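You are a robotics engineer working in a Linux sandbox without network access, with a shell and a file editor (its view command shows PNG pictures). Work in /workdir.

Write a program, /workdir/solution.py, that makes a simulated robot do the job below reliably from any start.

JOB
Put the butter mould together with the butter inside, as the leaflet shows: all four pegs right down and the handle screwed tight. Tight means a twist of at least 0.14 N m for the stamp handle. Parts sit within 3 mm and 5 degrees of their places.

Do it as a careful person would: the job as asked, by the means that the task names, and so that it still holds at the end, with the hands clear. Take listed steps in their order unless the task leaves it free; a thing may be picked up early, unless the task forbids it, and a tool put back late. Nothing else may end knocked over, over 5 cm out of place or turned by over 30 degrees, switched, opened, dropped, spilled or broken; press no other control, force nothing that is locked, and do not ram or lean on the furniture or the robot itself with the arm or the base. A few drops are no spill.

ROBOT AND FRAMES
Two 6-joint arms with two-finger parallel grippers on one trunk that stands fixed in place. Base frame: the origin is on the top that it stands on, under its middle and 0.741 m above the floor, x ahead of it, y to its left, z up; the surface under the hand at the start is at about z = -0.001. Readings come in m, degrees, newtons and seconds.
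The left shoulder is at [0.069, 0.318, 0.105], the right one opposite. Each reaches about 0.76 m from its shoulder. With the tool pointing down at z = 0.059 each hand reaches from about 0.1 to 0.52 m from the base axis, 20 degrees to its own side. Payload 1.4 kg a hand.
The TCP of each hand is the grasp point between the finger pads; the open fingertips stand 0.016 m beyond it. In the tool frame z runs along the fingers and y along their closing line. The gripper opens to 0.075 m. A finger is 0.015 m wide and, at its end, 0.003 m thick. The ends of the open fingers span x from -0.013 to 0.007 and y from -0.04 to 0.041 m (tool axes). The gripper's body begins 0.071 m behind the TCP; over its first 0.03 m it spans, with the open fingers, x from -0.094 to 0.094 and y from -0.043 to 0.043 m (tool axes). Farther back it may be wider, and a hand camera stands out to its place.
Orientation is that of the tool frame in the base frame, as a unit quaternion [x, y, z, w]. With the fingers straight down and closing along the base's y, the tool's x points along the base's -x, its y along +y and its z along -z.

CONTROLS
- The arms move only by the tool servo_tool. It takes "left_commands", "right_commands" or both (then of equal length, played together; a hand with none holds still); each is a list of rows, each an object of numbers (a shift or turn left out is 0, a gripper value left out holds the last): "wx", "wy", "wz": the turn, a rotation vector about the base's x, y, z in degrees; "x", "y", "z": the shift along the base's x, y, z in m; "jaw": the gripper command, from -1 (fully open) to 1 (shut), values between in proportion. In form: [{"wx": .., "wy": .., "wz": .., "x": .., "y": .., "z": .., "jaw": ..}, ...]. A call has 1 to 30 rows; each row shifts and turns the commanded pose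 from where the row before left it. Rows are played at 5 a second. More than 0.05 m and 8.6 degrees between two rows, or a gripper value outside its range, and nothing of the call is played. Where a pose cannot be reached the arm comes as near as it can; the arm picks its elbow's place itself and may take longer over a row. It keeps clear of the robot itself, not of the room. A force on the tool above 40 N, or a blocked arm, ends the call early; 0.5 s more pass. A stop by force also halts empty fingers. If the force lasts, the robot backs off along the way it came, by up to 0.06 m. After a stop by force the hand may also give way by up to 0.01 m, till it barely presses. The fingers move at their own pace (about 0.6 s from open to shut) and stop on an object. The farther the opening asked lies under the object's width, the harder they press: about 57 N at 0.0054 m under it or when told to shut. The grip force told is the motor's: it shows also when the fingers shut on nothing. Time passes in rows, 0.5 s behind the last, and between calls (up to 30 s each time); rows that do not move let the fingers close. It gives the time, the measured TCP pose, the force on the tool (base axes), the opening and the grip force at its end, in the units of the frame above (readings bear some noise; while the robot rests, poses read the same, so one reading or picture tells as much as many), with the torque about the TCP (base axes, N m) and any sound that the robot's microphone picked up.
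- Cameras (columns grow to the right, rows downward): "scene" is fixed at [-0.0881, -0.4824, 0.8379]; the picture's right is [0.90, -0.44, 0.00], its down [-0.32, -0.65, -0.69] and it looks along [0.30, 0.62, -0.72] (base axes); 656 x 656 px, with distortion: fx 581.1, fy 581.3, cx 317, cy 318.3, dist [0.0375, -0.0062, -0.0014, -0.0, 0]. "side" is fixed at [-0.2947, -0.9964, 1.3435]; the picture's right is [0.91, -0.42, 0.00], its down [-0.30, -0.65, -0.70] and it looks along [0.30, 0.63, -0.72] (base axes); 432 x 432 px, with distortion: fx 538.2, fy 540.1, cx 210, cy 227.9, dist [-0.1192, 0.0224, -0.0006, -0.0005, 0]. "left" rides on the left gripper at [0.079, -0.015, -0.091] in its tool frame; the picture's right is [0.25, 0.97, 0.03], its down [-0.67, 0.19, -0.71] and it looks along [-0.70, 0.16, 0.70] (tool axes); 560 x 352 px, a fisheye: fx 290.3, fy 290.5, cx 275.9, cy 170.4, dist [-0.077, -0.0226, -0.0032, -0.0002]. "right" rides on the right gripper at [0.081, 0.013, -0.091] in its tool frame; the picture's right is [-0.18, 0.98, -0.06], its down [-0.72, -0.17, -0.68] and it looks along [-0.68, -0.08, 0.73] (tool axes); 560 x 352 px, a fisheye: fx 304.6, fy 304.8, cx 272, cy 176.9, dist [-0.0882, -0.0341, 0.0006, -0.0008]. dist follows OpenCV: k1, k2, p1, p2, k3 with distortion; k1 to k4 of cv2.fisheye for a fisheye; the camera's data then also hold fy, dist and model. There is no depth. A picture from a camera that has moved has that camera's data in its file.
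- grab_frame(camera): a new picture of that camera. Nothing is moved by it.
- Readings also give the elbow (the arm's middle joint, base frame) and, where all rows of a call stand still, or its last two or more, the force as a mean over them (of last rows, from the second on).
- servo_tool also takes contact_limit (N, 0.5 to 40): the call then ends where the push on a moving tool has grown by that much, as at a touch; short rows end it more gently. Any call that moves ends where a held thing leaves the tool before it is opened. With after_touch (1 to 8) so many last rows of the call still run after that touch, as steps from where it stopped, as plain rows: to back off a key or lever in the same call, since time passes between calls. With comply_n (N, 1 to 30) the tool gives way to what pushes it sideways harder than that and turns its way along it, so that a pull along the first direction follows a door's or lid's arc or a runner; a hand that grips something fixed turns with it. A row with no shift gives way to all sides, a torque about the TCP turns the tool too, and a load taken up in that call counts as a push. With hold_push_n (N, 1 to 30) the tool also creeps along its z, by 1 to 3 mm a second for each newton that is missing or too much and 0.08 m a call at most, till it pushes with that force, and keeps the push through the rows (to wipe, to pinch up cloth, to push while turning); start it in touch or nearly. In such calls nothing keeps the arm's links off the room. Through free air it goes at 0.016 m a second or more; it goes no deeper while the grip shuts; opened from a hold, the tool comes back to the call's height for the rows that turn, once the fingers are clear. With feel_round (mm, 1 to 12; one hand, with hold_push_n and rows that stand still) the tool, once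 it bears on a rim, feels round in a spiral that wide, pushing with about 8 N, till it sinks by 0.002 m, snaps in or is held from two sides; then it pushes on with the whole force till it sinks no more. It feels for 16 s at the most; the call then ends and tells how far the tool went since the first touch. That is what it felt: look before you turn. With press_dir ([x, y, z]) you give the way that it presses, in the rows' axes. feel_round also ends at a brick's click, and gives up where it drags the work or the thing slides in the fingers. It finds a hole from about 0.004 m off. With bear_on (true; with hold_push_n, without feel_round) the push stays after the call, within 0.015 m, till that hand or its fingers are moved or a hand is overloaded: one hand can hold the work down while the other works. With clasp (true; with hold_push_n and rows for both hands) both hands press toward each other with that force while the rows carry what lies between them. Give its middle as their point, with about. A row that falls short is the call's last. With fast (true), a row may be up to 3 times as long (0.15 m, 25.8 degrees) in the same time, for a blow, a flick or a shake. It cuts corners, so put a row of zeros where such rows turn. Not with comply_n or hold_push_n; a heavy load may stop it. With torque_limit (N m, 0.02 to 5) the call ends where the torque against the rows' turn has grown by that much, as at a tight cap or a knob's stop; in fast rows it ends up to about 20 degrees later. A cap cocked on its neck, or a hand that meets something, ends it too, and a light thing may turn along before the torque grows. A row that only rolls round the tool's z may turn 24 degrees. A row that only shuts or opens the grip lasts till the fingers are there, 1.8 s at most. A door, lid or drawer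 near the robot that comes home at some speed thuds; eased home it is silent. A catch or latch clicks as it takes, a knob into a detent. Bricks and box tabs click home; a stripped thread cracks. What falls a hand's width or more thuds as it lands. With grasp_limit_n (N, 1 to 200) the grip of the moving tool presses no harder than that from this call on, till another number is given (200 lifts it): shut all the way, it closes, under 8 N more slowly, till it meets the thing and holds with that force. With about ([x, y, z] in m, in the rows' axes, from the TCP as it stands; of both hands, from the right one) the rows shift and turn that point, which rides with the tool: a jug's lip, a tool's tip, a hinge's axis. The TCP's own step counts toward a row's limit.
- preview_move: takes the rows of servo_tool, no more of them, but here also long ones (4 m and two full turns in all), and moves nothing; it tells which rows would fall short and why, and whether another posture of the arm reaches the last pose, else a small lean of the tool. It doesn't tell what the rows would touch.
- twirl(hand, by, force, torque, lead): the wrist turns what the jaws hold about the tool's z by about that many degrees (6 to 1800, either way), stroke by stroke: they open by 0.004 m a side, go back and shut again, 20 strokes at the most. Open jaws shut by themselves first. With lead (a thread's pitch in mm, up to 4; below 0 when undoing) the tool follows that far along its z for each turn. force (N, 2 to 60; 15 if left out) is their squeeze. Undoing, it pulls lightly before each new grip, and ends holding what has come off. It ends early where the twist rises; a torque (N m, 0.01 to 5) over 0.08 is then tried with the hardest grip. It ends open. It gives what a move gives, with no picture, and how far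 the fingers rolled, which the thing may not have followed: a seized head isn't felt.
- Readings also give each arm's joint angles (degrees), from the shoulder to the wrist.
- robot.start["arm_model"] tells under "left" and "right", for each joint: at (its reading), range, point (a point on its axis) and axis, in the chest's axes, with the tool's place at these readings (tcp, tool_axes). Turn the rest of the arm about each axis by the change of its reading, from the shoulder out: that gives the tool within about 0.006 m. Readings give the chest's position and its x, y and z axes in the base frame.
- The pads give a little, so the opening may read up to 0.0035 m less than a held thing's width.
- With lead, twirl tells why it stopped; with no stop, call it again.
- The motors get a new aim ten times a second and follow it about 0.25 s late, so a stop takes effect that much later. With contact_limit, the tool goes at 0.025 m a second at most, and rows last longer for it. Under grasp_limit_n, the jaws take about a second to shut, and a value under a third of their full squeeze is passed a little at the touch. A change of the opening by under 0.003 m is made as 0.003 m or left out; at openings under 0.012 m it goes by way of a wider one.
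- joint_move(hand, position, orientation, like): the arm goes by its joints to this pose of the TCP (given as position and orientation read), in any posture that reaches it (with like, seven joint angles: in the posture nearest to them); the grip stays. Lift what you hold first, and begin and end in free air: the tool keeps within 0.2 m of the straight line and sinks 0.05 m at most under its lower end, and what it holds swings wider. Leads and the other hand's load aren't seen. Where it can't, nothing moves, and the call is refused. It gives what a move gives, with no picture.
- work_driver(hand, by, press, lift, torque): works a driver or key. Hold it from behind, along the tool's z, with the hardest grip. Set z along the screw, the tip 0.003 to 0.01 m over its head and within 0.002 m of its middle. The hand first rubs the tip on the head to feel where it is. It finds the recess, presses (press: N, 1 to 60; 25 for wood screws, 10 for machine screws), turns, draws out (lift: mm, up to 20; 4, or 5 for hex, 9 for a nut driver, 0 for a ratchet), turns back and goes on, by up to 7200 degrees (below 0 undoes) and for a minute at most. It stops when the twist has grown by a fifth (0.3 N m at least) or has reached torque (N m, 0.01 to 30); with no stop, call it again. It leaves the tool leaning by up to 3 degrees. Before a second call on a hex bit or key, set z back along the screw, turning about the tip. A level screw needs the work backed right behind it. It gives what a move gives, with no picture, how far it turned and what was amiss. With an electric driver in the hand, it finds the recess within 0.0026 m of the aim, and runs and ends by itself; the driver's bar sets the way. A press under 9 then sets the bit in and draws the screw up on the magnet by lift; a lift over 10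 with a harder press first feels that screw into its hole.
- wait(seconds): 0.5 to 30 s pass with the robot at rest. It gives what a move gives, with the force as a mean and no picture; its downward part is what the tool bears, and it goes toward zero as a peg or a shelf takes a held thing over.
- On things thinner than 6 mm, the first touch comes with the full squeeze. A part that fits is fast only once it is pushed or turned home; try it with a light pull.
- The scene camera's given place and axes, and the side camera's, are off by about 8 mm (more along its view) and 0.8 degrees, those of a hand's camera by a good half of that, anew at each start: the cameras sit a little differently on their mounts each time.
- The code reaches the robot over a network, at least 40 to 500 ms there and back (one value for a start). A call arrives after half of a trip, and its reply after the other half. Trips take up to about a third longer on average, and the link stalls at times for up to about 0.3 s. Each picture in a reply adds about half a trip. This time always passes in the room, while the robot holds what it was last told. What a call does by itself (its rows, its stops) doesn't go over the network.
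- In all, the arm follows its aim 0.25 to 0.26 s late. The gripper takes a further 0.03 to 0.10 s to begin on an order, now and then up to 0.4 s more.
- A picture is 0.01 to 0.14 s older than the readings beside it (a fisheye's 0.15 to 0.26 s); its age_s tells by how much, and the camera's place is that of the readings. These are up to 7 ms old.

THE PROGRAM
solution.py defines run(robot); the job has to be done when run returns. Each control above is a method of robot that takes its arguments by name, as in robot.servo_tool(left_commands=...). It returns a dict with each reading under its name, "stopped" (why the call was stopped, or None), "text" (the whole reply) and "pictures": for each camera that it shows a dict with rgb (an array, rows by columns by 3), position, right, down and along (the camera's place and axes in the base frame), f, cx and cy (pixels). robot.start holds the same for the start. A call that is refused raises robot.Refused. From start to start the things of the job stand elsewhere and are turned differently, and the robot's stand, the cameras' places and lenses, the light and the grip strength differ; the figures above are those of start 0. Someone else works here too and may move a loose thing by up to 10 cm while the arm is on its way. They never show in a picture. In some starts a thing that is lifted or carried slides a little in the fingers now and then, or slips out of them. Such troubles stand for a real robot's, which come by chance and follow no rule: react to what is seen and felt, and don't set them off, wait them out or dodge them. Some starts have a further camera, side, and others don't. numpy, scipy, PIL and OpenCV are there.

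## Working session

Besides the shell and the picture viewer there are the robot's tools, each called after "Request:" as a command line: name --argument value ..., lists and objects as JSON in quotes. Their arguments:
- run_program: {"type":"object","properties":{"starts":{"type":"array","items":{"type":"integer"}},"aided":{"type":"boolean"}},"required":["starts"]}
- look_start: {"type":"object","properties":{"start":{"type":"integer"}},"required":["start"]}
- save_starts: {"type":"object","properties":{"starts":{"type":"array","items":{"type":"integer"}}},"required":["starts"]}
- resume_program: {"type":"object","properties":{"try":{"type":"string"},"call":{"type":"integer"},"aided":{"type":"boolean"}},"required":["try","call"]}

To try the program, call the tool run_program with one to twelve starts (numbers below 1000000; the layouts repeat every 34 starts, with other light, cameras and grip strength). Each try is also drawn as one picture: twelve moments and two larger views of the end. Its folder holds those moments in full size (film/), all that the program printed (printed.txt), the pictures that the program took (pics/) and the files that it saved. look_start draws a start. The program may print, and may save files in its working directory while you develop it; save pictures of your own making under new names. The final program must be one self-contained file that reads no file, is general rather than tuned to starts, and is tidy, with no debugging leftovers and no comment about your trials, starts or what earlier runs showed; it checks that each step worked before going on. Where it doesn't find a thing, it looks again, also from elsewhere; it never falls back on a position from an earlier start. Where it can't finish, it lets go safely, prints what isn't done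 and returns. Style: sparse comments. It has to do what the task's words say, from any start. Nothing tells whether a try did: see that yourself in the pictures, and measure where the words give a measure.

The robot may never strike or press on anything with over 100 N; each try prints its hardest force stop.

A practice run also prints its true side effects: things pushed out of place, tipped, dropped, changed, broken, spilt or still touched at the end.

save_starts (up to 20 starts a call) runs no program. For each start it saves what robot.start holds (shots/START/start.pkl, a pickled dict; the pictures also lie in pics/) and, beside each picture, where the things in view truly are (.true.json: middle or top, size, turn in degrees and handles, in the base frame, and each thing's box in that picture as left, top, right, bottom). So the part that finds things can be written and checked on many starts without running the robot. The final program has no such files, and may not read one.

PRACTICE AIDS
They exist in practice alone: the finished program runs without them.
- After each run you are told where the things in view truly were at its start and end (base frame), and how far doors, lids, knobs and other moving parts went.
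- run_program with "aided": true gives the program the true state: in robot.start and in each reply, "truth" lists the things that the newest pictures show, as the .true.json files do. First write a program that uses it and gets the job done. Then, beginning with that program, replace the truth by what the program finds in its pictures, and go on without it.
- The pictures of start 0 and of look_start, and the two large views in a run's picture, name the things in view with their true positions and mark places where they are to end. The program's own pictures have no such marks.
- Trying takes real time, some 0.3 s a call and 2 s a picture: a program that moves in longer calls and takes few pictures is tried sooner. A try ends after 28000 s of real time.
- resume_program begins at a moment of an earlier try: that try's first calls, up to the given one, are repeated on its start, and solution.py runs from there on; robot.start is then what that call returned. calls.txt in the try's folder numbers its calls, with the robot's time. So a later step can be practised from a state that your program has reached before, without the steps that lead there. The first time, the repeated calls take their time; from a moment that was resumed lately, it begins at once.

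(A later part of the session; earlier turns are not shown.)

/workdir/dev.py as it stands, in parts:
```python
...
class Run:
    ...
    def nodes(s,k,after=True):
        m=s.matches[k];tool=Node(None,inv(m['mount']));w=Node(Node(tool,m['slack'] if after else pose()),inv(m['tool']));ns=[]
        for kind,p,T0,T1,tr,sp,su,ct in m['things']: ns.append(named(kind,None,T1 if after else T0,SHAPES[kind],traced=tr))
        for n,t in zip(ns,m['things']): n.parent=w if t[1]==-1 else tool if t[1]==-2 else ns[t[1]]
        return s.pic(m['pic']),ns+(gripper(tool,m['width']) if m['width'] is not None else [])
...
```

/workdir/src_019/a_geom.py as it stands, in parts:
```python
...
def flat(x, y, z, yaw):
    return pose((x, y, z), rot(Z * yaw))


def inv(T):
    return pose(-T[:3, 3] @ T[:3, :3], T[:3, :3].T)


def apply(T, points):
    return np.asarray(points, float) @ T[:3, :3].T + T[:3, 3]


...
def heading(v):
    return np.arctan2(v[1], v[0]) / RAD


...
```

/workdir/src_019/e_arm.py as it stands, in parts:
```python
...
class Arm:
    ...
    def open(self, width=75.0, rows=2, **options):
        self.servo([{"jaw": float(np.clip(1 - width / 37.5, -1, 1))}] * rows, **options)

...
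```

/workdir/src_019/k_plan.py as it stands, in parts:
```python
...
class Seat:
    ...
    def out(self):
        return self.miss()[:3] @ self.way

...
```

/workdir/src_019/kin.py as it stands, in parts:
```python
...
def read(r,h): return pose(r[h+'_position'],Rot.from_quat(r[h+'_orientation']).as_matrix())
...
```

```bash
cd /workdir && cat src/z_dev.py && cat t45.py && cat sm.sh dv.sh ed.py
```

```text
# ================================================================ development only
import pickle, time, traceback
np.set_printoptions(precision=1, suppress=True, linewidth=200)
D = type("D", (), dict(pics=[], matches=[], calls=0, clock=0, truth=None, moves=[], out=None, states={}, forces=[], scene=None))


def log(*a):
    D.out = D.out or open("dev.txt", "w")
    print(f"[{D.calls} {D.clock:.0f}s p{len(D.pics) - 1} m{len(D.matches) - 1}]", *a, file=D.out, flush=True)


class Spy:
    def __init__(s, robot):
        s.r, s.start, s.Refused = robot, robot.start, robot.Refused

    def __getattr__(s, name):
        def f(**k):
            r = getattr(s.r, name)(**k)
            D.calls += 1
            D.clock = r.get("clock", D.clock)
            if name == "grab_frame":
                D.truth = r.get("truth")
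                d = dict(r["pictures"][k["camera"]], truth=D.truth, camera=k["camera"])
                r["pictures"][k["camera"]]["index"] = len(D.pics)
                D.pics.append(dict(d, rgb=cv2.imencode(".jpg", np.asarray(d["rgb"]), [1, 97, cv2.IMWRITE_JPEG_SAMPLING_FACTOR, cv2.IMWRITE_JPEG_SAMPLING_FACTOR_444])[1]))
            else:
                D.forces.append((D.calls, r.get("left_force"), r.get("right_force"), r.get("left_torque"), r.get("right_torque")))
                odd = [l for l in r["text"].splitlines() if not l.startswith(("clock", "left_", "right_", "chest", "left joints", "right joints"))]
                if odd or r.get("stopped"):
                    log("SAYS", name, odd, r.get("stopped"))
            return r
        return f


_view, _match, _follow, _step = View.__init__, Match.__init__, Arm.follow, Arm.step


def view_init(s, data, arms, arm=None):
    _view(s, data, arms, arm)
    s.index = data.get("index")
    if s.index is not None:
        D.pics[s.index]["arms"] = [(a.read, a.way, a.width, a.q) for a in arms]


def match_init(s, view, things, spreads, doubt, reaches, guesses=()):
    things = list(things)
    _match(s, view, things, spreads, doubt, reaches, guesses)
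    D.matches.append(dict(pic=view.index, mount=view.mount(), tool=view.slack @ view.unslacked(), width=getattr(view, "width", None), doubt=doubt, reaches=reaches, slack=s.slack.T,
                          things=[(t.kind, things.index(t.parent) if t.parent in things else -1 if t.parent is None else -2, s.nodes[t].parent.prior @ s.nodes[t].T, s.pose(t), t in spreads, spreads.get(t), s.nodes[t].support, s.nodes[t].count) for t in things]))


def follow(s, path, *a, **k):
    q = s.q
    ok = _follow(s, path, *a, **k)
    D.moves.append(("follow", s.hand, D.calls, q, np.array(path), s.q, s.angles(s.command), s.reply[s.hand + "_force"], a, k))
    return ok


def step(s, change, *a, **k):
    q = s.q
    ok = _step(s, change, *a, **k)
    D.moves.append(("step", s.hand, D.calls, q, change, s.q, s.angles(s.command), s.reply[s.hand + "_force"], a, k))
    return ok


View.__init__, Match.__init__, Arm.follow, Arm.step = view_init, match_init, follow, step


def checkpoint(job, tag):
    idx = lambda p: -1 if p is None else job.things.index(p) if isinstance(p, Thing) else p.hand
    D.states[D.calls] = dict(arms=[{k: getattr(a, k) for k in ("errors", "slack", "way", "doubt", "load", "mount", "command", "grip_width", "grasp", "shy", "parking")} for a in job.arms],
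                             tuned=[a.hand for a in job.tuned], walls=job.walls, things=[(t.kind, t.T, idx(t.parent), {k: v for k, v in vars(t).items() if k not in ("kind", "T", "parent", "shape")}) for t in job.things])
    log("CHECKPOINT", tag)


def restore(job, S):
    for a, d in zip(job.arms, S["arms"]):
        vars(a).update(d)
        a.note(a.reply)
    job.walls = S["walls"]
    job.tuned = [a for a in job.arms if a.hand in S["tuned"]]
    job.things = [Thing(k, T) for k, T, *_ in S["things"]]
    for t, (_, _, p, more) in zip(job.things, S["things"]):
        vars(t).update(more)
        t.parent = None if p == -1 else job.arms[HANDS.index(p)] if p in HANDS else job.things[p]
        if p in HANDS:
            t.parent.held = t
    job.board = next(t for t in job.things if t.kind == "board")


def resumed(job, seat):
    if not RESUME or getattr(D, "live", 0):
        return False
    for t in job.things:
        if t.kind == seat.kind and t.parent is seat.base and norm((t.T - seat.T)[:3, 3]) < 25:
            seat.part, seat.filled = t, True
            job.seats.append(seat)
            return True
    D.live = 1
    seat.part = next((a.held for a in job.arms if a.held), None)


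NAMES = {'board': 'mould board', 'rack': 'slotted holder', 'butter': 'butter block', 'stamp': 'butter stamp', 'handle': 'stamp handle', 'tile': 'butter tile', 'jar': 'stoneware jar'}


def error(thing, seat=None):
    """truth minus estimate; with a seat, in the board's frame"""
    def near(t):
        c = [(np.array(u["centre"]) * 1000, u) for u in D.truth or [] if u["name"] == NAMES.get(t.kind, t.kind)]
        return min(c, key=lambda p: norm(p[0] - t.centre())) if c else (None, None)
    D.z = next((u["foot_top_z"][0] * 1000 for u in D.truth or [] if u["name"] == "mould board"), getattr(D, "z", 0))
    p, u = near(thing)
    if p is None:
        return ""
    if seat and seat.base and near(seat.root)[0] is not None:
        b, v = near(seat.root)
        yaw = v["yaw"] + 180 * round((heading(seat.root.T[:, 0]) - v["yaw"]) / 180)
        p = apply(inv(flat(*b[:2], D.z, yaw)), p)
        return "true %s t%d err %s" % (p, u["tilt"], p - apply(inv(seat.root.T), thing.centre()))
    return "err %s" % (p - Z * D.z - thing.centre())


def verdict(robot):
    T = robot.grab_frame(camera="scene").get("truth")
    if not T:
        return
    b = next(u for u in T if u["name"] == "mould board")
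    B = flat(b["centre"][0] * 1000, b["centre"][1] * 1000, b["foot_top_z"][0] * 1000, b["yaw"])
    goal = {"long side": (0, 36.7, 52, 0), "end piece": (61, 0, 52, 90), "peg": (75.6, 36.7, 68, None), "butter block": (0, 0, 52, 0), "butter stamp": (0, 0, 90, 0), "stamp handle": (0, 0, 116, None)}
    out = []
    for u in T:
        if u["name"] in goal:
            g = goal[u["name"]]
            out.append("%s %.1f/%d" % (u["name"].split()[-1], norm(abs(apply(inv(B), np.array(u["centre"]) * 1000)) - g[:3]), max(u["tilt"], 0 if g[3] is None else abs((u["yaw"] - b["yaw"] - g[3] + 90) % 180 - 90))))
    log("VERDICT", ", ".join(out))


_run = run


def run(robot):
    t0 = time.process_time()
    try:
        robot = Spy(robot)
        if RESUME:
            D.calls, S = pickle.loads(RESUME)
            Job.survey = lambda job: restore(job, S)
        (experiment or _run)(robot)
        verdict(robot)
    except Exception:
        log(traceback.format_exc())
        print("CRASH", traceback.format_exc()[-300:])
    finally:
        log("END cpu %.0f" % (time.process_time() - t0))
        pickle.dump(dict(pics=D.pics, matches=D.matches, moves=D.moves, states=D.states, forces=D.forces), open("log.pkl", "wb"))


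RESUME = experiment = None
from dev import *
import re
np.set_printoptions(precision=1)
for d in sorted(glob.glob('runs/'+sys.argv[1])):
    txt=open(d+'/dev.txt').read()
    m=re.search(r'\[(\d+) \d+s p(\d+) m\d+\] RESULT butter True (\S+) (\[.*?\]) true (\[.*?\])',txt)
    if not m: continue
    pre=txt[:m.start()]
    h=re.findall(r'p(\d+) m\d+\] hover (\[.*?\]) true (\[.*?\]) t(\d+)',pre)[-1];hd=re.findall(r'hovered (\[.*?\])',pre)[-1]
    f=lambda s:np.array(s.strip('[]').split(),float)
    L=pickle.load(open(d+'/log.pkl','rb'))
    def rel(p,sign=None):
        T=L['pics'][p]['truth'];b=[u for u in T if u['name']=='mould board'][0]
        B=flat(b['centre'][0]*1000,b['centre'][1]*1000,b['foot_top_z'][0]*1000,b['yaw'])
        g=lambda n:[apply(inv(B),np.array(u['centre'])*1000) for u in T if u['name']==n]
        return g('butter block')[0][:2],np.sort([e[0] for e in g('end piece')])
    a,e=rel(int(m.group(2)));s=1 if a@f(m.group(5))[:2]>=0 else -1
    try: z,e2=rel(-1)
    except Exception: z,e2=a*0,e*0
    pl=re.findall(r'PLAN butter (\w)\w+ tilt (\S+)',pre)[-1]
    print(d[5:].replace('start',''),*pl,'hov est',f(h[1])[[0,1,2,4]],'true',f(h[2])[:2],'t'+h[3],'then',f(hd)[[0,2,4]],'| seen',f(m.group(4))[:2],'true',f(m.group(5))[:2],'ends',np.sort(e*s),'| final',z*s,np.sort(e2*s))
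for d in runs/$1; do echo "== $d"; grep -E "TROUBLE|LOST|SAYS|NOWAY|MEET|VERDICT|RESULT.*False|TAKEN|NUDGE|Traceback|END" $d/dev.txt | sed -E 's/ +/ /g; s/VERDICT//' | cut -c1-${2:-170} | awk -v n=${3:-14} '{a[NR]=$0} END{for(i=1;i<=NR;i++) if(i<=n||i>NR-2) print a[i]; if(NR>n+2) print "...",NR}'; done
# dv.sh RUN from to [width]
awk -v a=$2 -v b=$3 '{n=substr($1,2)+0; if(n>=a&&n<=b) print}' runs/$1/dev.txt | grep -vE "${5:-  push|CHECKPOINT}" | sed -E 's/ +/ /g; s/\[ /[/g; s/ \]/]/g; s/ [0-9]+s p/ p/' | cut -c1-${4:-200}
import glob
def sub(f,a,b):
    f=glob.glob(f'/workdir/src/{f}_*.py')[0];s=open(f).read();assert s.count(a)==1,(f,a,s.count(a));open(f,'w').write(s.replace(a,b))
def between(f,a,b,new):
    f=glob.glob(f'/workdir/src/{f}_*.py')[0];s=open(f).read();assert s.count(a)==1,(f,a,s.count(a));i=s.index(a);j=s.index(b,i) if b else len(s);open(f,'w').write(s[:i]+new+s[j:])
```

```bash
cd /workdir && cat dev.py why.py && ls runs | tail -30; ls
```

```text
import pickle,sys,os,glob,json
exec(open('/workdir/src/a_geom.py').read())
from mont import mont
np.set_printoptions(precision=2,suppress=True,linewidth=170)
def rays(pic,uv):
    K=np.array([[pic.scale[0],0,pic.middle[0]],[0,pic.scale[1],pic.middle[1]],[0,0,1]])
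    uv=np.asarray(uv,float).reshape(-1,1,2)
    p=(cv2.fisheye.undistortPoints(uv,K,pic.dist) if pic.fisheye else cv2.undistortPoints(uv,K,pic.dist))[:,0]
    return unit(np.c_[p,np.ones(len(p))])
def rectify(pic,T,xr,yr,res):
    "T: plane pose in camera"
    xs=np.arange(xr[0],xr[1],res);ys=np.arange(yr[1],yr[0],-res)
    G=np.stack([*np.meshgrid(xs,ys),np.zeros((len(ys),len(xs)))],-1)
    uv,ok=pic.project(apply(T,G))
    return cv2.remap(pic.rgb,uv.astype(np.float32),None,cv2.INTER_CUBIC)
def ticks(im,xr,yr,res,step=5):
    im=im.copy()
    for x in range(int(np.ceil(xr[0]/step))*step,int(xr[1]),step):
        for y in range(int(np.ceil(yr[0]/step))*step,int(yr[1]),step):
            u,v=int(round((x-xr[0])/res)),int(round((yr[1]-y)/res))
            cv2.circle(im,(u,v),1,(0,255,255) if x%(2*step)==0 and y%(2*step)==0 else (0,90,255),-1)
            if x%(2*step)==0: cv2.putText(im,str(x),(u-8,10),0,.35,(255,255,255))
            if y%(2*step)==0: cv2.putText(im,str(y),(0,v+4),0,.35,(255,255,255))
    return im
def readT(r,h): return pose(np.array(r[h+'_position'])*1000,Rotation.from_quat(r[h+'_orientation']).as_matrix())
exec(open('/workdir/src/c_fit.py').read())
def draw(pic,nodes,scale=2,step=3):
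    im=cv2.resize(pic.rgb,None,fx=scale,fy=scale,interpolation=cv2.INTER_CUBIC)
    for n in nodes:
        if n.shape:
            P,_,o,_=trace(pic,n,nodes,step)
            for (u,v),k in zip(pic.project(P)[0],o):
                cv2.circle(im,(int(((u+.5)*scale-.5)*16),int(((v+.5)*scale-.5)*16)),10,(0,0,255) if not n.traced else (255,0,255) if k else (0,255,255),-1,cv2.LINE_AA,4)
    return im
def load(run): return pickle.load(open(f'runs/{run}/log.pkl','rb'))[0]
def tpose(e,name,i=0):
    t=[t for t in e['truth'] if t['name']==name][i]
    return flat(t['centre'][0]*1000,t['centre'][1]*1000,t['foot_top_z'][0]*1000,t['yaw'])
import scipy.sparse as sp, scipy.sparse.linalg as spl
_S=Shape.__init__
def _init(self,solids,marks=()):
    _S(self,solids,marks);self.allp=np.vstack([self.points,*marks])
Shape.__init__=_init
def pfit(scenes,build,par,sig,reaches=(5,3,3,3),verbose=True):
    """scenes: (picture,nodes); node.name selects the shape from build(par). Shared Node objects share poses. 'bias' px: shift of edges toward the dark side"""
    par0=dict(par);keys=[k for k in par if sig.get(k,3)>0]
    free=[]
    for _,ns in scenes:
        free+=[n for n in ns if n.spread is not None and not any(n is m for m in free)]
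    col={id(n):len(keys)+1+6*i for i,n in enumerate(free)};N=len(keys)+1+6*len(free)
    for reach in reaches:
        S=build(par);dS={}
        for k in keys:
            S2=build({**par,k:par[k]+.01})
            for nm in S: dS.setdefault(nm,[]).append((S2[nm].allp-S[nm].allp)/.01)
        dS={k:np.array(v) for k,v in dS.items()}
        idx={nm:norm(S[nm].ends[:,:,None]-S[nm].allp).argmin(-1) for nm in S}
        Js=[];PL=[];W=[]
        for pic,ns in scenes:
            for n in ns:
                if getattr(n,'name',None) in S: n.shape=S[n.name]
            for n in ns:
                if not(n.shape and n.traced): continue
                P,Nn,o,e=trace(pic,n,ns)
                if len(P)<2: continue
                pl,w=find_edges(pic,P,Nn,reach);pull=Nn*(pic.f/norm(P))[:,None]
                J=np.zeros((len(P),N),np.float32)
                v=pic.sample(pic.smooth,unit(P)[:,None]+np.array([-2,2.])[:,None]*Nn[:,None]/pic.f)[0].mean(-1)
                J[:,len(keys)]=(v[:,0]-v[:,1])/(v[:,0]+v[:,1]+10)
                for a in n.chain():
                    if a.spread is not None:
                        T=a.seen();c=col[id(a)];J[:,c:c+3]=pull@T[:3,:3];J[:,c+3:c+6]=np.cross(P-T[:3,3],pull)@T[:3,:3]*RAD
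                if getattr(n,'name',None) in S and keys:
                    T=n.seen();Pl=apply(inv(T),P);a,b=n.shape.ends[e,0],n.shape.ends[e,1];t=(norm(Pl-a)/norm(b-a))[:,None]
                    ii=idx[n.name][e];D=dS[n.name][:,ii[:,0]]*(1-t)+dS[n.name][:,ii[:,1]]*t
                    J[:,:len(keys)]=np.einsum('kni,ni->nk',D,pull@T[:3,:3])
                Js.append(sp.csr_matrix(J));PL.append(pl);W.append(w*np.where(o,1,.6)[:,None])
        J=sp.vstack(Js).astype(float);PL=np.vstack(PL);W=np.vstack(W)
        st=np.r_[[sig.get(k,3) for k in keys],sig.get('bias',1),np.concatenate([n.spread for n in free])]**-2.
        home=np.r_[[par0[k]-par[k] for k in keys],0,np.concatenate([offset(n.T,n.prior) for n in free])]
        d=np.zeros(N)
        for width in np.geomspace(reach/2,max(reach/6,.6),6):
            miss=PL-(J@d)[:,None];sh=W*np.exp(-.5*(miss/width)**2);sh/=sh.sum(1,keepdims=True)+.15
            tr=sh.sum(1)/(1+width**2);aim=(sh*PL).sum(1)/(sh.sum(1)+1e-9)
            H=(J.T@J.multiply(tr[:,None])).toarray()+np.diag(st);d=np.linalg.solve(H,J.T@(tr*aim)+st*home)
        for i,k in enumerate(keys): par[k]+=d[i]
        for n in free: n.T=n.T@twist(d[col[id(n)]:col[id(n)]+6])
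        if verbose: print('reach',reach,'n',len(aim),'share %.2f rms %.2f bias %.2f'%(sh.sum(1).mean(),np.sqrt((tr*(aim-J@d)**2).sum()/tr.sum()),d[len(keys)]))
    err=np.sqrt(np.diag(np.linalg.inv(H)))
    if verbose: print(', '.join(f'{k}={par[k]:.2f}({err[i]:.2f})' for i,k in enumerate(keys)))
    return par
def named(name,*a,**k):
    n=Node(*a,**k);n.name=name;return n
exec(open('/workdir/src/b_shapes.py').read())
BOARD=SHAPES["board"]
def gripper0(tool,w,traced=False):
    return [Node(tool,pose(),PALM,traced=False)]+[Node(tool,pose(Y*s*w/2),FINGERS[s],traced=traced,margin=0 if traced else 1.5) for s in(-1,1)]
def mount(L,h):
    E=[e for e in L if e['tag']=='jaw' and e['cam']==h]
    A=[inv(Picture(e['pic']).pose)@readT(e['r'],h) for e in L if e['cam']==h]
    T=A[0]@twist(np.median([offset(A[0],a) for a in A],0))
    t=Node(None,T,spread=(4,.25));sc=[(Picture(e['pic']),[t]+gripper0(t,e['r'][h+'_width']*1000,True)) for e in E]
    fit(*sc[-1],reaches=(30,20,10,5));pfit(sc,lambda p:{},{},{'bias':.01},verbose=False)
    return T,t.T
exec(open('/workdir/src/d_kin.py').read())
def canon(j,h):
    m=1 if h=='left' else -1
    return np.array([-m*j[0],j[1],j[3]-90,j[4]-90,m*(j[5]-90),m*j[6]])
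NAMES={'mould board':'board','slotted holder':'rack','butter block':'butter','butter stamp':'stamp','stamp handle':'handle','butter tile':'tile','stoneware jar':'jar'}
def shot(s): return pickle.load(open(f'/workdir/shots/{s}/start.pkl','rb'))
from lay import truth
def true_things(tr):
    out=[]
    for t in tr:
        n=NAMES.get(t['name'],t['name'])
        if n not in SHAPES: continue
        T=flat(t['centre'][0]*1000,t['centre'][1]*1000,t['foot_top_z'][0]*1000,t['yaw'])
        if n=='handle' and t['tilt']>45: T=flat(*np.array(t['centre'])*1000,t['yaw'])@turn(X*85)@pose(-Z*25.5)
        out.append((n,T,t['tilt']))
    return out
for f in ('e_arm','g_scene','h_search'): exec(open(f'/workdir/src/{f}.py').read())
class Fake:
    def __init__(s,start): s.start=start
class Run:
    def __init__(s,name):
        s.dir=glob.glob(f'/workdir/runs/{name}')[0];s.__dict__.update(pickle.load(open(s.dir+'/log.pkl','rb')))
    def pic(s,i):
        d=s.pics[i];return Picture(dict(d,rgb=cv2.imdecode(d['rgb'],1)))
    def nodes(s,k,after=True):
        m=s.matches[k];tool=Node(None,inv(m['mount']));w=Node(Node(tool,m['slack'] if after else pose()),inv(m['tool']));ns=[]
        for kind,p,T0,T1,tr,sp,su,ct in m['things']: ns.append(named(kind,None,T1 if after else T0,SHAPES[kind],traced=tr))
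        for n,t in zip(ns,m['things']): n.parent=w if t[1]==-1 else tool if t[1]==-2 else ns[t[1]]
        return s.pic(m['pic']),ns+(gripper(tool,m['width']) if m['width'] is not None else [])
def log(*a): pass
def error(*a): return ""
for f in sorted(glob.glob('/workdir/src/[i-y]_*.py')): exec(open(f).read())
def replay_views(r,s,n=10):
    sc=Lookout(Fake(shot(s)));views=[]
    for i in range(n):
        d=dict(r.pics[i],rgb=cv2.imdecode(r.pics[i]['rgb'],1))
        for a,(read,way,w,q) in zip(sc.arms,d['arms']): a.read,a.way,a.width=read,way,w;a.motors=a.angles(read)
        views.append(View(d,sc.arms,next((a for a in sc.arms if a.hand==d['camera']),None)))
    return sc,views
def sub(f,a,b):
    f=glob.glob(f'/workdir/src/{f}_*.py')[0];s=open(f).read();assert s.count(a)==1,(f,a,s.count(a));open(f,'w').write(s.replace(a,b))
class FakeView:
    def __init__(s,r,k):
        m=r.matches[k];s.picture=r.pic(m['pic']);s.arm=Arm.__new__(Arm);s.arm.mount=m['mount'];s.slack=pose();s.T=m['tool'];s.width=m['width'];s.paints=None;s.postures=[]
        s.arm.world=lambda:s.slack@s.T
    def mount(s): return s.arm.mount
    def unslacked(s): return s.T
    def eye(s): return s.slack@s.T@s.arm.mount
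def rebuild(r,k):
    "view, things (at their fitted poses, with their priors), spreads"
    m=r.matches[k];v=FakeView(r,k);ts=[Thing(t[0],t[2]) for t in m['things']];sp={}
    for t,d in zip(ts,m['things']):
        t.parent=None if d[1]==-1 else v.arm if d[1]==-2 else ts[d[1]]
        if t.parent: t.T=d[3]
        if d[4]: sp[t]=d[5]
    return v,ts,sp
def board_truth(r,p,board):
    b=next(u for u in r.pics[p]['truth'] if u['name']=='mould board')
    yaw=b['yaw']+180*round((heading(board.T[:,0])-b['yaw'])/180)
    return flat(b['centre'][0]*1000,b['centre'][1]*1000,b['foot_top_z'][0]*1000,yaw)
def job_at(r,call):
    "a Job as at the last checkpoint before a call"
    s=int(r.dir.split('start')[-1]);job=Job(Fake(shot(s%34)));S=r.states[max(c for c in r.states if c<=call)]
    for a,d in zip(job.arms,S["arms"]): vars(a).update(d);a.note(a.reply)
    job.tuned=[a for a in job.arms if a.hand in S["tuned"]];job.things=[Thing(k,T) for k,T,*_ in S["things"]]
    for t,(_,_,p,more) in zip(job.things,S["things"]):
        vars(t).update(more);t.parent=None if p==-1 else job.arms[HANDS.index(p)] if p in HANDS else job.things[p]
        if p in HANDS: t.parent.held=t
    job.board=next(t for t in job.things if t.kind=="board");return job
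"why.py RUN CALL kind: why grasps fail"
from dev import *
np.set_printoptions(precision=0)
r=Run(sys.argv[1]);job=job_at(r,int(sys.argv[2]));S=r.states[max(c for c in r.states if c<=int(sys.argv[2]))];job.walls=S['walls']
print('walls',(job.walls*(100,100,1)).round())
for part in [t for t in job.things if t.kind==sys.argv[3] and t.root() is not job.board]:
    how=HANDLING[part.kind];print(part.centre(),part.world()[:3,2]*100)
    for arm in job.arms:
        tools=part.world()@how.grasps;ok=(abs(tools[:,2,1])<.35)&(tools[:,2,2]<-.3);tools=tools[ok];q=arm.solve(tools);sp=arm.spare(q);a=sp.min(1)>-3
        print(' ',arm.hand,'usable',ok.sum(),'reach',a.sum(),'shy',arm.shy)
        if not a.any(): continue
        q,tools,sp,c=q[a],tools[a],sp[a],how.costs[ok][a];w=how.size[0]+8
        room=job.clearance(arm,q,w,[part],beside=job.other(arm).parking);up=job.clearance(arm,arm.reach(lifted(tools,60)),w,[part],beside=job.other(arm).parking)
        C,R=arm.balls(q,w);own=arm.own_room(C,R);wall=(job.inland(C[:,:-2])-R[:-2]).min(1);d=job.distance(C[:,:-2],[part])-R[:-2]
        for k in np.argsort(-room)[:5]: print('    room %.0f up %.0f own %.0f wall %.0f ball %d cost %.0f'%(room[k],up[k],own[k],wall[k],d[k].argmin(),c[k]),q[k],sp[k].min().round())
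018_start17
018_start20
018_start22
018_start24
018_start26
018_start30
018_start33
018_start6
019_start0
019_start1
019_start17
019_start2
019_start20
019_start24
019_start26
019_start3
019_start4
019_start7
019_start8
019_start9
020_start2
020_start20
020_start3
020_start7
020_start8
020_start9
021_start2
021_start20
021_start3
021_start7
a.txt
b.txt
build.py
cal.pkl
col.pkl
d0.txt
d1.txt
dev.py
dry.py
dryall.sh
dv.sh
e1.py
e19.py
e2.py
e20.py
e21.py
e22.py
e3.py
ed.py
edit1.py
edit2.py
edit3.py
edit4.py
edit5.py
edit6.py
edit7.py
edit8.py
hist.py
kin0.py
lay.py
mont.py
mv.py
par.pkl
pics
pk.py
runs
shots
show.py
sm.sh
solution.py
src
src_015
src_016
src_018
src_019
start0
t1.py
t10.py
t11.py
t12.py
t13.py
t14.py
t14b.py
t15.py
t15b.py
t16.py
t17.py
t18.py
t19.py
t2.py
t20.py
t21.py
t22.py
t23.py
t24.py
t25.py
t26.py
t27.py
t28.py
t29.py
t3.py
t30.py
t31.py
t32.py
t33.py
t34.py
t35.py
t36.py
t37.py
t38.py
t39.py
t4.py
t40.py
t41.py
t42.py
t43.py
t44.py
t45.py
t5.py
t6.py
t7.py
t8.py
t9.py
tr.py
tr2.py
why.py
x10.py
x11.py
```

```bash
cd /workdir && sed -i "s/    h=re.findall(r'p(\\\\d+) m/    if not re.search(r'hover \\\\[.*?\\\\] true',pre): continue\n&/" t45.py && python t45.py '01[5689]*' 2>&1 | sed -E 's/ +/ /g; s/\[ /[/g'
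```

```text
019_1 l 10 hov est [0.4 -0.7 28.6 -0.2] true [-0.4 -1.4] t2 then [0.2 30.1 -0.2] | seen [-0. 1.5] true [-1.9 1.2] ends [-63.1 61.9] | final [-1.9 1.2] [-62.3 62.8]
019_17 l 10 hov est [-1. 0.6 31.3 0.3] true [-2. 0.4] t3 then [0.4 30.5 -0. ] | seen [-0.1 0.5] true [-2. 0.4] ends [-63.1 60.6] | final [-1. 0.2] [-62.4 62.2]
019_2 l 10 hov est [-0.3 0.4 33.8 0.1] true [-1.9 -1.2] t0 then [-0.3 33.8 0.1] | seen [-0.7 -0.9] true [-1.9 -1.2] ends [-62.3 61.6] | final [-1.9 -1.2] [-62.6 62.4]
019_20 l 10 hov est [-2.7 -0.9 44.3 1.5] true [-0.1 1. ] t9 then [-2.7 43.2 1.6] | seen [0.3 0.3] true [1. 0.1] ends [-64.4 61.3] | final [0.1 -1. ] [-62.3 61.3]
019_24 l 10 hov est [1.2 -0.2 31.2 -0.2] true [0.8 -1.8] t0 then [0. 30.3 -0.2] | seen [-0.5 -1.4] true [0.4 -0.9] ends [-61.3 62.6] | final [0.4 -0.9] [-61.7 62.6]
019_26 r 10 hov est [-0.3 -0.2 30. 0.2] true [-1.1 -0.8] t2 then [-0.3 30. 0.2] | seen [-0.4 -0.3] true [-2.1 -0.7] ends [-63. 61.7] | final [-2.1 -0.7] [-62.6 61.7]
019_3 r 20 hov est [-0.1 0.2 35.6 -0. ] true [2. 0.3] t1 then [-0.1 35.6 -0. ] | seen [0.7 0.2] true [3. 0.5] ends [-61.8 61.8] | final [2. 0.3] [-62.8 62. ]
019_4 l 20 hov est [0.4 0.6 34.2 0.2] true [1.9 0.5] t2 then [0.4 34.2 0.2] | seen [1. -0.1] true [2.9 0.7] ends [-61.8 62.6] | final [3.2 -0.2] [-61.8 61.8]
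019_8 l 10 hov est [0.4 -0.2 32.8 -0.3] true [0. 0.] t3 then [0.4 32.8 -0.3] | seen [0.3 -0.4] true [1. -0.1] ends [-62.1 62.1] | final [1. -0.1] [-61.1 62.1]
019_9 l 10 hov est [-0.9 -0.6 27.6 -0.1] true [-0.1 -1. ] t3 then [0.3 27.8 -0.3] | seen [0.2 -0.4] true [2. -0.1] ends [-61.3 62.2] | final [2. -0.1] [-61.1 63.1]
```

```bash
cd /workdir && cat > t46.py <<'E'
from dev import *
import re
np.set_printoptions(precision=1)
f=lambda s:np.array(s.strip('[]').split(),float)
for d in sorted(glob.glob('runs/'+sys.argv[1])):
    txt=open(d+'/dev.txt').read()
    m=re.search(r'\[(\d+) \d+s p(\d+) m(\d+)\] RESULT butter',txt)
    if not m: continue
    pre=txt[:m.start()];p0=int(re.findall(r'p(\d+) m\d+\] PLAN butter',pre)[-1])
    r=Run(d[5:]);out=[]
    seen=set()
    for k,M in enumerate(r.matches):
        p=M['pic']
        if p is None or p<=p0 or p>int(m.group(2))+4 or p in seen: continue
        b=[t for t in M['things'] if t[0]=='butter'][0];B=[t for t in M['things'] if t[0]=='board'][0]
        if not(b[4]): continue
        seen.add(p)
        pic,ns=r.nodes(k);nb=[n for n in ns if getattr(n,'name','')=='butter'][0];nB=[n for n in ns if getattr(n,'name','')=='board'][0]
        T=r.pics[p]['truth']
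        tb=[u for u in T if u['name']=='butter block'];tB=[u for u in T if u['name']=='mould board']
        if not B[4] or not tb or not tB: continue
        est=apply(inv(nB.seen())@nb.seen(),nb.shape.centre);cam=inv(nB.seen())[:3,3]
        yaw=tB[0]['yaw']+180*round((heading(B[3][:,0])-tB[0]['yaw'])/180)
        tr=apply(inv(flat(tB[0]['centre'][0]*1000,tB[0]['centre'][1]*1000,tB[0]['foot_top_z'][0]*1000,yaw)),np.array(tb[0]['centre'])*1000)
        s=np.sign(cam[0]);e=tr-est
        out.append('%s%d:(%.1f %.1f %.1f)'%('h' if b[1]==-2 else 's',k,e[0]*s,e[1]*s,e[2]))
    print(d[5:].replace('start',''),*out)
E
python t46.py '01[5689]*'; grep -n "butter" src/b_shapes.py
```

```text
015_0 h249:(2.3 0.7 1.7) h250:(1.9 0.2 0.9) h251:(0.6 -0.8 -0.8) h252:(1.4 -1.6 -1.7) h253:(1.9 0.3 2.1) h254:(1.3 -1.3 -0.6) s255:(0.7 0.5 -0.6)
015_10 h353:(0.6 0.9 0.7) h354:(-0.1 -0.6 1.3) h355:(0.1 1.1 1.6) h356:(0.2 -0.9 1.4) h357:(1.4 -0.6 1.8) h358:(2.0 -0.3 1.8) s359:(2.1 0.5 1.3) s362:(2.8 -0.0 0.0) s363:(2.6 -1.0 0.0)
015_11 h276:(3.0 -0.9 0.6) h277:(2.4 -0.7 1.0) h278:(2.6 -0.2 0.4) h279:(2.8 -1.1 1.5) h280:(1.7 -0.2 -0.4) h281:(1.4 0.3 -0.7) h282:(0.1 1.5 -0.9) h283:(2.0 0.5 0.1) h284:(4.2 -0.6 1.2) h285:(-0.5 1.1 -0.9) s286:(0.4 0.3 -0.4) s289:(1.3 0.9 -0.0) s290:(-1.3 2.0 0.0)
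015_14 h276:(1.6 0.7 0.4) h277:(1.2 0.8 0.0) h278:(2.0 0.2 1.9) h279:(1.4 0.9 -0.1) h280:(3.2 -0.5 1.2) h281:(1.3 0.5 0.3) s282:(1.8 -1.1 0.6) s285:(1.1 1.6 0.0) s286:(0.3 0.3 -0.0)
015_4 h316:(-0.9 -0.4 -2.3) h317:(-0.7 -1.2 -2.8) h318:(-0.9 -0.1 -1.1) h319:(-0.8 0.8 -2.3) h320:(-0.0 2.1 1.6) h321:(-2.5 1.2 2.3) s322:(1.9 0.9 0.7)
015_5
015_7 h250:(1.4 -0.8 -0.4) h251:(0.9 -0.6 -1.3) h252:(-0.4 -0.8 -2.0) h253:(0.6 -1.5 -1.9) h254:(0.1 -0.8 0.7) h255:(0.8 -0.7 1.3) s256:(1.4 -1.0 2.0) s259:(1.7 -1.5 -0.1) s260:(1.7 -1.0 -0.0)
015_8 h270:(-0.5 -1.7 -0.3) h271:(0.6 -0.8 1.3) h272:(0.9 -1.0 0.7) h273:(1.0 -1.1 1.6) h274:(1.2 -1.5 0.8) h275:(1.5 -1.2 1.5) h276:(1.1 -1.0 0.8) h277:(1.1 -1.2 1.4) h278:(2.7 -1.5 -0.1) h297:(8.9 -1.3 -8.1) s316:(7.1 1.6 25.0) s317:(2.4 2.6 26.7)
016_16 h340:(1.5 0.5 0.3) h341:(1.3 0.2 0.7) h342:(2.0 1.3 0.7) h343:(1.3 0.9 1.4) h344:(1.6 0.2 0.8) h345:(1.7 0.7 0.7) s346:(2.4 0.0 0.1) s349:(-0.4 -1.2 0.0) s350:(-1.9 -0.5 0.0)
016_17 h238:(1.1 -0.8 -0.1) h239:(0.9 -0.6 1.1) h240:(1.2 -0.6 1.0) h241:(1.7 -0.4 1.5) h242:(2.3 -0.4 1.8) s243:(3.2 -0.5 0.0) s246:(4.7 -1.8 -0.0) s247:(5.3 0.1 -0.0)
016_18 h255:(1.0 0.7 0.8) h256:(0.2 0.5 0.1) h257:(1.4 1.0 0.8) h258:(0.9 0.0 0.6) h259:(1.6 0.7 1.2) s260:(1.7 0.7 0.1) s263:(-1.0 -1.3 -0.0) s264:(-1.2 -1.3 0.0)
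016_24 h290:(1.5 -0.8 1.3) h291:(1.7 -1.0 0.6) h292:(1.5 -1.1 0.6) h293:(2.2 -0.6 2.0) h294:(2.7 0.1 0.9) h295:(2.0 0.1 2.2) s296:(3.2 -0.1 1.0) s299:(3.5 -0.9 0.0) s300:(3.7 -1.0 -0.0)
016_29 h258:(-0.6 0.4 -0.3) h259:(-0.7 -0.6 -0.0) h260:(-0.9 0.5 -0.5) h261:(-0.8 -0.1 -0.3) h262:(-0.3 -0.4 0.6) s263:(-0.4 0.4 0.3) s266:(0.4 0.1 -0.0) s267:(-2.1 -1.3 0.0)
018_13 h271:(-1.4 -1.1 -3.0) h272:(-1.3 0.9 0.1) h273:(-0.9 1.6 0.3) h274:(0.1 1.4 0.7) h275:(-0.2 -0.0 0.5) h276:(0.8 0.5 0.2) h277:(0.9 0.9 0.6) s278:(1.0 1.3 -0.0) s281:(-0.4 -1.3 -0.0) s282:(-0.9 -1.3 -0.0)
018_15 h301:(0.9 -0.2 -1.6) h302:(0.9 -0.4 -1.5) h303:(0.9 -1.5 -1.7) h304:(0.7 0.2 -1.4) h305:(0.3 0.6 -1.6) h306:(0.5 0.8 -1.1) h307:(1.7 0.0 -1.0) h308:(0.3 -0.4 -1.2) s309:(0.4 0.7 -0.3) s312:(0.9 0.3 0.0) s313:(0.6 0.3 0.0)
018_16 h233:(0.3 0.7 0.8) h234:(-0.8 -0.6 0.2) h235:(0.3 0.2 1.4) h236:(-0.1 -0.2 0.8) h237:(1.0 0.1 1.6) s238:(0.7 -0.4 -0.1) s241:(0.3 0.1 0.0) s242:(-0.0 0.1 -0.0)
018_22 h253:(-0.5 0.7 -0.3) h254:(-0.3 1.1 0.1) h255:(-0.3 1.1 0.4) h256:(0.8 0.5 1.7) h257:(1.0 0.3 1.7) s258:(3.8 -0.2 4.0) s261:(-0.5 -1.0 -0.1) s262:(-0.7 -1.1 0.0)
018_30 h350:(-0.5 -0.4 0.9) h351:(-0.4 -0.6 1.5) h352:(-0.4 0.2 0.6) h353:(0.2 0.3 1.6) h354:(-0.2 0.5 1.6) h355:(0.1 -0.4 1.4) s356:(1.5 -0.5 3.2) s359:(1.3 0.6 -0.0) s360:(2.4 0.2 0.0)
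018_33 h285:(-2.1 0.9 0.9) h286:(-2.7 0.2 0.6) h287:(-2.6 -2.8 0.8) h288:(-1.9 -0.0 0.9) h289:(-1.8 0.1 0.9) h290:(-1.2 -1.1 1.2) h291:(-1.5 0.3 1.1) h292:(-1.8 -0.5 0.9) s293:(-1.4 -0.1 0.2) s296:(0.2 -1.6 -0.0) s297:(0.2 -1.6 -0.0)
018_6
019_1 h334:(-0.3 2.4 0.4) h335:(0.5 0.4 1.4) h336:(0.4 0.2 1.8) h337:(1.2 0.7 2.1) h338:(1.1 0.6 1.5) h339:(0.7 0.4 1.5) s340:(2.3 0.6 1.3) s343:(-0.4 0.2 -0.0) s344:(-0.7 0.5 -0.0)
019_17 h279:(0.9 -0.8 -0.5) h280:(0.2 -0.5 0.0) h281:(0.7 -1.1 0.1) h282:(0.7 -1.0 0.6) h283:(0.4 -0.8 1.4) h284:(0.6 -0.8 0.9) h285:(1.0 -0.1 1.7) s286:(2.0 0.1 0.1) s289:(1.7 -1.3 0.0) s290:(2.1 -0.8 0.0)
019_2 h412:(0.2 -1.5 1.3) h413:(-0.4 -2.0 -0.1) h414:(-1.7 -2.3 -1.6) h415:(-0.6 -1.6 -1.1) h416:(-1.6 -1.7 -0.8) s417:(-0.9 -0.3 0.4) s420:(-1.8 -1.0 -0.0) s421:(-1.9 -0.0 0.0)
019_20 h313:(-0.9 0.3 0.4) h314:(-0.6 -1.2 0.5) h315:(-0.5 -1.3 -0.9) h316:(-1.3 -1.2 -1.4) h317:(-1.4 -1.0 -0.4) h318:(-1.3 -1.6 -1.0) h319:(-1.6 -2.4 -1.8) h320:(-3.9 -2.3 -3.5) h339:(-2.0 -2.3 -4.2) h340:(-1.8 -1.6 -4.7) h341:(-3.0 -2.6 -5.2) h342:(-6.7 -2.1 -8.1) h343:(-7.4 -2.0 -7.7) h362:(0.0 -1.6 -2.7) h363:(-0.2 0.8 -0.0) h364:(0.1 -0.3 0.6) h365:(-0.0 0.2 0.4) h366:(-0.2 0.4 0.8) h367:(-0.0 -0.7 -0.0) h386:(2.1 1.2 -4.2) h387:(2.1 1.6 -4.6) h388:(2.0 1.9 -4.3) s389:(1.1 -0.8 1.0) s392:(0.1 -0.0 -0.0) s393:(0.0 -0.1 -0.1)
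019_24 h299:(0.5 -0.8 0.2) h300:(0.5 -0.9 -1.0) h301:(0.1 -1.3 0.2) h302:(0.0 -1.3 -1.1) h303:(-0.3 -1.7 -1.2) s304:(1.1 0.7 0.6) s307:(0.8 0.4 -0.0) s308:(0.5 -0.0 -0.0)
019_26 h299:(0.8 -0.2 -0.1) h300:(0.7 0.2 -1.1) h301:(1.0 0.2 -0.3) h302:(1.0 0.7 0.7) h303:(1.2 -0.4 0.7) h304:(1.0 0.3 1.0) s305:(2.0 0.3 0.6) s308:(-0.3 -0.7 -0.0) s309:(-0.8 -0.7 -0.0)
019_3 h277:(2.1 -1.2 0.6) h278:(1.6 0.2 -1.7) h279:(1.6 -0.6 0.6) h280:(2.3 -0.2 1.2) h281:(2.7 0.1 1.6) h282:(2.1 0.2 1.4) s283:(2.5 0.3 0.1) s286:(2.0 1.2 0.0) s287:(3.4 0.3 -0.0)
019_4 h633:(-1.2 -0.8 -0.1) h634:(-0.8 0.4 -0.6) h635:(0.1 0.4 -0.1) h636:(1.1 -0.0 0.6) h637:(1.5 0.0 0.8) s638:(2.0 0.8 0.1) s641:(-0.7 -0.4 -0.0) s642:(-2.7 -0.2 -0.0)
019_8 h348:(-0.2 0.3 1.1) h349:(0.2 0.4 1.2) h350:(-0.4 1.1 1.4) h351:(-0.3 0.1 1.3) h352:(-0.3 0.2 1.2) s353:(0.9 0.5 0.3) s356:(-1.1 1.6 0.0) s357:(-1.0 1.6 -0.0)
019_9 h308:(-0.7 -0.4 0.5) h309:(1.0 -0.3 0.6) h310:(0.5 -1.7 -0.6) h311:(1.3 -0.1 1.3) h312:(0.7 -1.0 1.7) h313:(0.8 -0.4 1.4) s314:(2.0 0.4 1.2)
49:    "butter": Shape([pat(51.9, 26, 22, 5.5)]),
```

```bash
cd /workdir && for d in runs/01[5689]*; do grep -A1 -E "\] soft" $d/dev.txt | grep gripped | sed -E "s/^\[[^]]*\]/${d#runs\/}/; s/ +/ /g"; done | cut -c1-90; sh dv.sh 019_start0 0 999 220 | grep -B6 -A3 -m1 NOWAY; cat src/d_kin.py | sed -n 1,68p
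```

```text
015_start0 gripped 49.4 6.2 [ 0.6 0.9 1. -0.1 1.3 0.1]
015_start10 gripped 49.6 5.8 [ 0.9 -1.4 0.3 0.7 -0.2 -0.3]
015_start11 gripped 49.1 6.6 [-0.3 1.1 0.6 -0.4 -0.3 0.1]
015_start14 gripped 49.2 6.3 [ 0.3 0.8 0.8 -0. -0.1 0. ]
015_start3 gripped 49.4 5.6 [ 0.6 -0.4 -0.5 -0.1 0.2 0.3]
015_start4 gripped 49.5 5.8 [-0. 0.4 -2.3 0.2 -0.2 -0.3]
015_start5 gripped 49.9 5.4 [-0.2 -0. 0.5 -0.3 0.4 0.1]
015_start7 gripped 49.5 6.1 [ 1. -0.8 -2.4 -0.2 -0.1 0.3]
015_start8 gripped 49.3 6.0 [-1.5 -0.6 -1.7 -0.4 -0.3 0.3]
016_start16 gripped 49.8 4.7 [ 0.3 0.1 -2.5 -0.1 -0.3 -0.4]
016_start17 gripped 49.4 5.6 [ 0.1 0.9 -1.9 -0.7 0.3 0.1]
016_start18 gripped 49.3 6.1 [-0.3 0.2 -1.5 0.4 0. 0.5]
016_start24 gripped 49.2 6.3 [-0.1 -0.5 -0.9 0.3 -0.2 0.1]
016_start29 gripped 49.8 4.8 [-0.5 0.1 1.3 -0.3 -0.1 0.1]
016_start30 gripped 57.8 5.0 [-0.9 1.5 -3. -0.3 0.4 0.2]
016_start30 gripped 56.8 5.2 [ 0.3 0.4 -0.3 0.5 -0.1 0.1]
016_start30 gripped 57.1 6.0 [-1.5 2.8 -2.2 -0.6 0. 0.2]
016_start30 gripped 53.8 4.6 [-0.3 -0.9 1. 0.2 -0.2 -0.6]
016_start30 gripped 57.1 3.7 [-0.2 0.1 0.2 -0.1 -0.2 -0.7]
016_start30 gripped 57.4 4.9 [-1.2 1.9 -2.6 -0.5 -0.3 -0. ]
016_start30 gripped 54.1 6.1 [ 0. -1.2 3.7 -0.4 -0.3 -0.1]
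016_start6 gripped 49.9 4.1 [ 0.8 0.6 -1.2 -0.4 0.6 0.3]
018_start13 gripped 50.0 4.3 [ 0.1 0.1 -1.6 0.1 -0.2 -0.1]
018_start15 gripped 49.2 6.9 [ 0.3 1. -1. 0.2 0.2 0.4]
018_start16 gripped 49.4 5.9 [-0.2 -0.4 -1.9 0. -0.3 -0.2]
018_start22 gripped 49.4 6.1 [ 0.9 -0.1 1. -0.3 0.8 -0.2]
018_start30 gripped 58.4 5.4 [-0.1 0.3 0.2 0.1 0.3 -0.1]
018_start30 gripped 57.1 8.9 [-0.8 -0.6 1.2 0.1 -0.8 -0.1]
018_start30 gripped 50.2 4.5 [-0.7 -1. 2.6 1. -0.5 0. ]
018_start33 gripped 49.7 4.6 [-0.3 0.7 1.1 -0.3 0.1 -0.3]
018_start6 gripped 49.4 5.9 [-0.2 -0.1 0.5 0.3 -0.5 -0.3]
018_start6 gripped 49.7 4.6 [ 0.6 0.3 0. -0.3 0.1 -0. ]
019_start1 gripped 49.8 4.1 [ 2. 0.6 0.5 0.4 -0.5 0.3]
019_start17 gripped 49.8 4.5 [ 0.3 -0.7 0.5 -0.3 -0.3 -0.4]
019_start2 gripped 49.3 5.8 [-0.1 -1.3 1. 0.3 -0.1 -0. ]
019_start20 gripped 49.4 5.3 [-0.9 0.5 -0.9 0.4 -0.4 0.1]
019_start20 gripped 49.8 4.9 [ 1.7 -3.5 -3.6 -0.1 -1.9 0.1]
019_start24 gripped 49.2 6.5 [-0.3 -0.4 2. -0. -0. 0. ]
019_start26 gripped 49.9 4.6 [ 0.6 -0.9 -1.4 0.2 -0.4 0.2]
019_start3 gripped 49.9 4.3 [-4.1 -2.6 -2.8 0.8 -1.4 0.1]
019_start4 gripped 50.0 4.9 [-0.1 -0.4 -1.5 -0.3 -0.4 0.3]
019_start7 gripped 46.5 3.8 [-0.1 -0.1 -3.8 4.1 1.8 0.1]
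019_start7 gripped 46.2 1.9 [ 1. 1.6 2.8 1.5 1. -0.2]
019_start7 gripped 46.7 3.7 [ 3.2 1.5 1.7 4.9 4.3 -0.4]
019_start7 gripped 46.2 3.2 [-0.3 -0.4 0.8 0.1 -0.8 0.3]
019_start7 gripped 46.2 3.4 [-0.7 0.4 -0.7 -0.4 -0.9 0.3]
019_start7 gripped 48.5 4.8 [-1.5 2.6 0.6 0.3 0.2 0.1]
019_start7 gripped 47.8 0.1 [-3.8 0.9 -3.8 -0.7 -0.1 0.5]
019_start7 gripped 46.5 5.2 [ 1. -3.4 1.4 -1. -2.3 0.7]
019_start7 gripped 47.1 2.0 [-1.8 -0.9 -0.3 0.3 -1.2 -0.2]
019_start7 gripped 46.9 4.8 [-0.3 -0.4 -0.3 -0.1 -1.1 -0.8]
019_start7 gripped 46.2 2.7 [ 0.2 0.2 -0.2 0.5 0.2 -0.3]
019_start7 gripped 46.2 3.1 [-0.9 0.2 -1.8 0.2 -0.1 -0.1]
019_start7 gripped 46.7 1.1 [ 1.5 -0.7 0.5 0.2 0.5 -0.3]
019_start7 gripped 46.5 2.9 [ 1.8 2.5 -0. -0.8 0.5 0.1]
019_start7 gripped 46.0 3.3 [-0.7 0.3 -1.5 -0.2 -0.1 -0.3]
019_start7 gripped 46.0 2.5 [ 1.2 -0.2 0.4 0.4 0.2 -0.1]
019_start8 gripped 49.5 5.8 [ 0.3 0.6 -2. -0.2 -0.1 -0.1]
019_start8 gripped 49.5 5.7 [ 0.8 -2.9 -2.5 0.1 -0.8 0. ]
019_start9 gripped 49.9 4.7 [ 1.6 -0.7 2. 0.4 0.7 0. ]
[380 p94 m305] part 0.96/96 err [-39.2 -29.6 -2.4]
[382 p95 m306] look 0.06 slack [-0.9 -0.6 -0.8 0. -0.1 -0.] | butter 0.06/117 [1.3 -0.7 0.9 -0.1 -1.3 0.1]
[382 p95 m306] LOST butter
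[385 p96 m312] find butter True 0.97+0.95 [-24.4 -156.7 23.7] right err [-0.6 0.7 -1.7]
[387 p97 m318] find butter True 1.06+0.96 [-24.4 -159.4 23.6] right err [-0.6 3.4 -1.6]
[387 p97 m318] PLAN butter right tilt 10 cost 4.2 [230. -210. 0.]
[387 p97 m318] NOWAY [99.7 -36.4 30.6 -8.6 13. -91.5] [122.3 -25.4 39.7 -20. 11.2 73.3] [78. 37.7]
[387 p97 m318] TROUBLE there is no free way for the arm
[387 p97 m318] PLAN butter right tilt 10 cost 4.2 [230. -210. 0.]
[387 p97 m318] NOWAY [99.7 -36.4 30.6 -8.6 13. -91.5] [122.3 -25.4 39.7 -20. 11.2 73.3] [78. 37.7]


# ---------------------------------------------------------------- the arms' kinematics
# Joints, alike for both arms: swing, shoulder, elbow, wrist pitch, wrist lean, roll. At zero the tool points down.

DOWN = np.diag([-1.0, 1.0, -1.0])
FOOT = {"left": np.array([60.0, 300, 105]), "right": np.array([60.0, -300, 105])}
AXES = np.array([Z, Y, Y, Y, X, Z])
LINKS = np.array([[20, 0, 0], [0, 0, 264], [245, 0, 60], [0, 0, -74], [0, 0, 0], [-44, 0, -166.3]])
MASSES = np.array([0, 1.3, 1.0, 0.45, 0.35, 0.8])
LOW = np.array([-140, -80, -69, -176, -86, -116.0])
HIGH = np.array([140, 116, 83, -3.5, 86, 116.0])


def spin(axis, degrees):
    K = np.cross(np.eye(3), axis)
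    a = np.asarray(degrees)[..., None, None] * RAD
    return np.eye(3) + np.sin(a) * K + (1 - np.cos(a)) * (K @ K)


def skeleton(hand, q):
    """The poses of the links' far ends, for any array of joint angles."""
    R, p = np.eye(3), FOOT[hand]
    links = np.zeros(q.shape + (4, 4))
    for i in range(6):
        R = R @ spin(AXES[i], q[..., i])
        p = p + R @ LINKS[i]
        links[..., i, :3, :3], links[..., i, :3, 3], links[..., i, 3, 3] = R, p, 1
    return links


def forward(hand, q):
    return skeleton(hand, q)[..., 5, :, :] @ pose(R=DOWN)


def outreach(hand, q):
    """How far the wrist stands out from the axis of the swing."""
    return skeleton(hand, q * (0, 1, 1, 1, 1, 1))[..., 3, 0, 3] - FOOT[hand][0]


def joint_lines(hand, q):
    """Each joint's place and axis, and the middle of the link that it carries."""
    links = skeleton(hand, q)
    spans, axes = [np.einsum("...ij,...j->...i", links[..., :3, :3], v) for v in (LINKS, AXES)]
    return links[..., :3, 3] - spans, axes, links[..., :3, 3] - spans / 2


def weight_torques(hand, q):
    places, axes, middles = joint_lines(hand, q)
    beyond = np.triu(np.tile(MASSES, (6, 1)))
    moment = beyond @ middles - beyond.sum(1)[:, None] * places
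    return (np.cross(moment, -9.81e-3 * Z) * axes).sum(-1)


def inverse(hand, T):
    R = T[..., :3, :3] @ DOWN
    wrist = T[..., :3, 3] - R @ LINKS[5] - FOOT[hand]
    swing = np.arctan2(wrist[..., 1], wrist[..., 0])
    R = spin(Z, -swing / RAD) @ R
    pitch = np.arctan2(R[..., 0, 2], R[..., 2, 2])
    lean = -np.arcsin(R[..., 1, 2].clip(-1, 1))
    roll = np.arctan2(R[..., 1, 0], R[..., 1, 1])
    out = norm(wrist[..., :2]) - LINKS[3, 2] * np.sin(pitch) - LINKS[0, 0]
    up = wrist[..., 2] - LINKS[3, 2] * np.cos(pitch)
    a, b, c = norm(LINKS[1]), norm(LINKS[2]), np.hypot(out, up)
    shoulder = np.arctan2(out, up) - np.arccos(np.clip((a * a + c * c - b * b) / (2 * a * c), -1, 1))
    elbow = np.arccos(np.clip((c * c - a * a - b * b) / (2 * a * b), -1, 1)) - np.arctan2(LINKS[2, 0], LINKS[2, 2])
    return np.stack([swing, shoulder, elbow, pitch - shoulder - elbow, lean, roll], -1) / RAD
```

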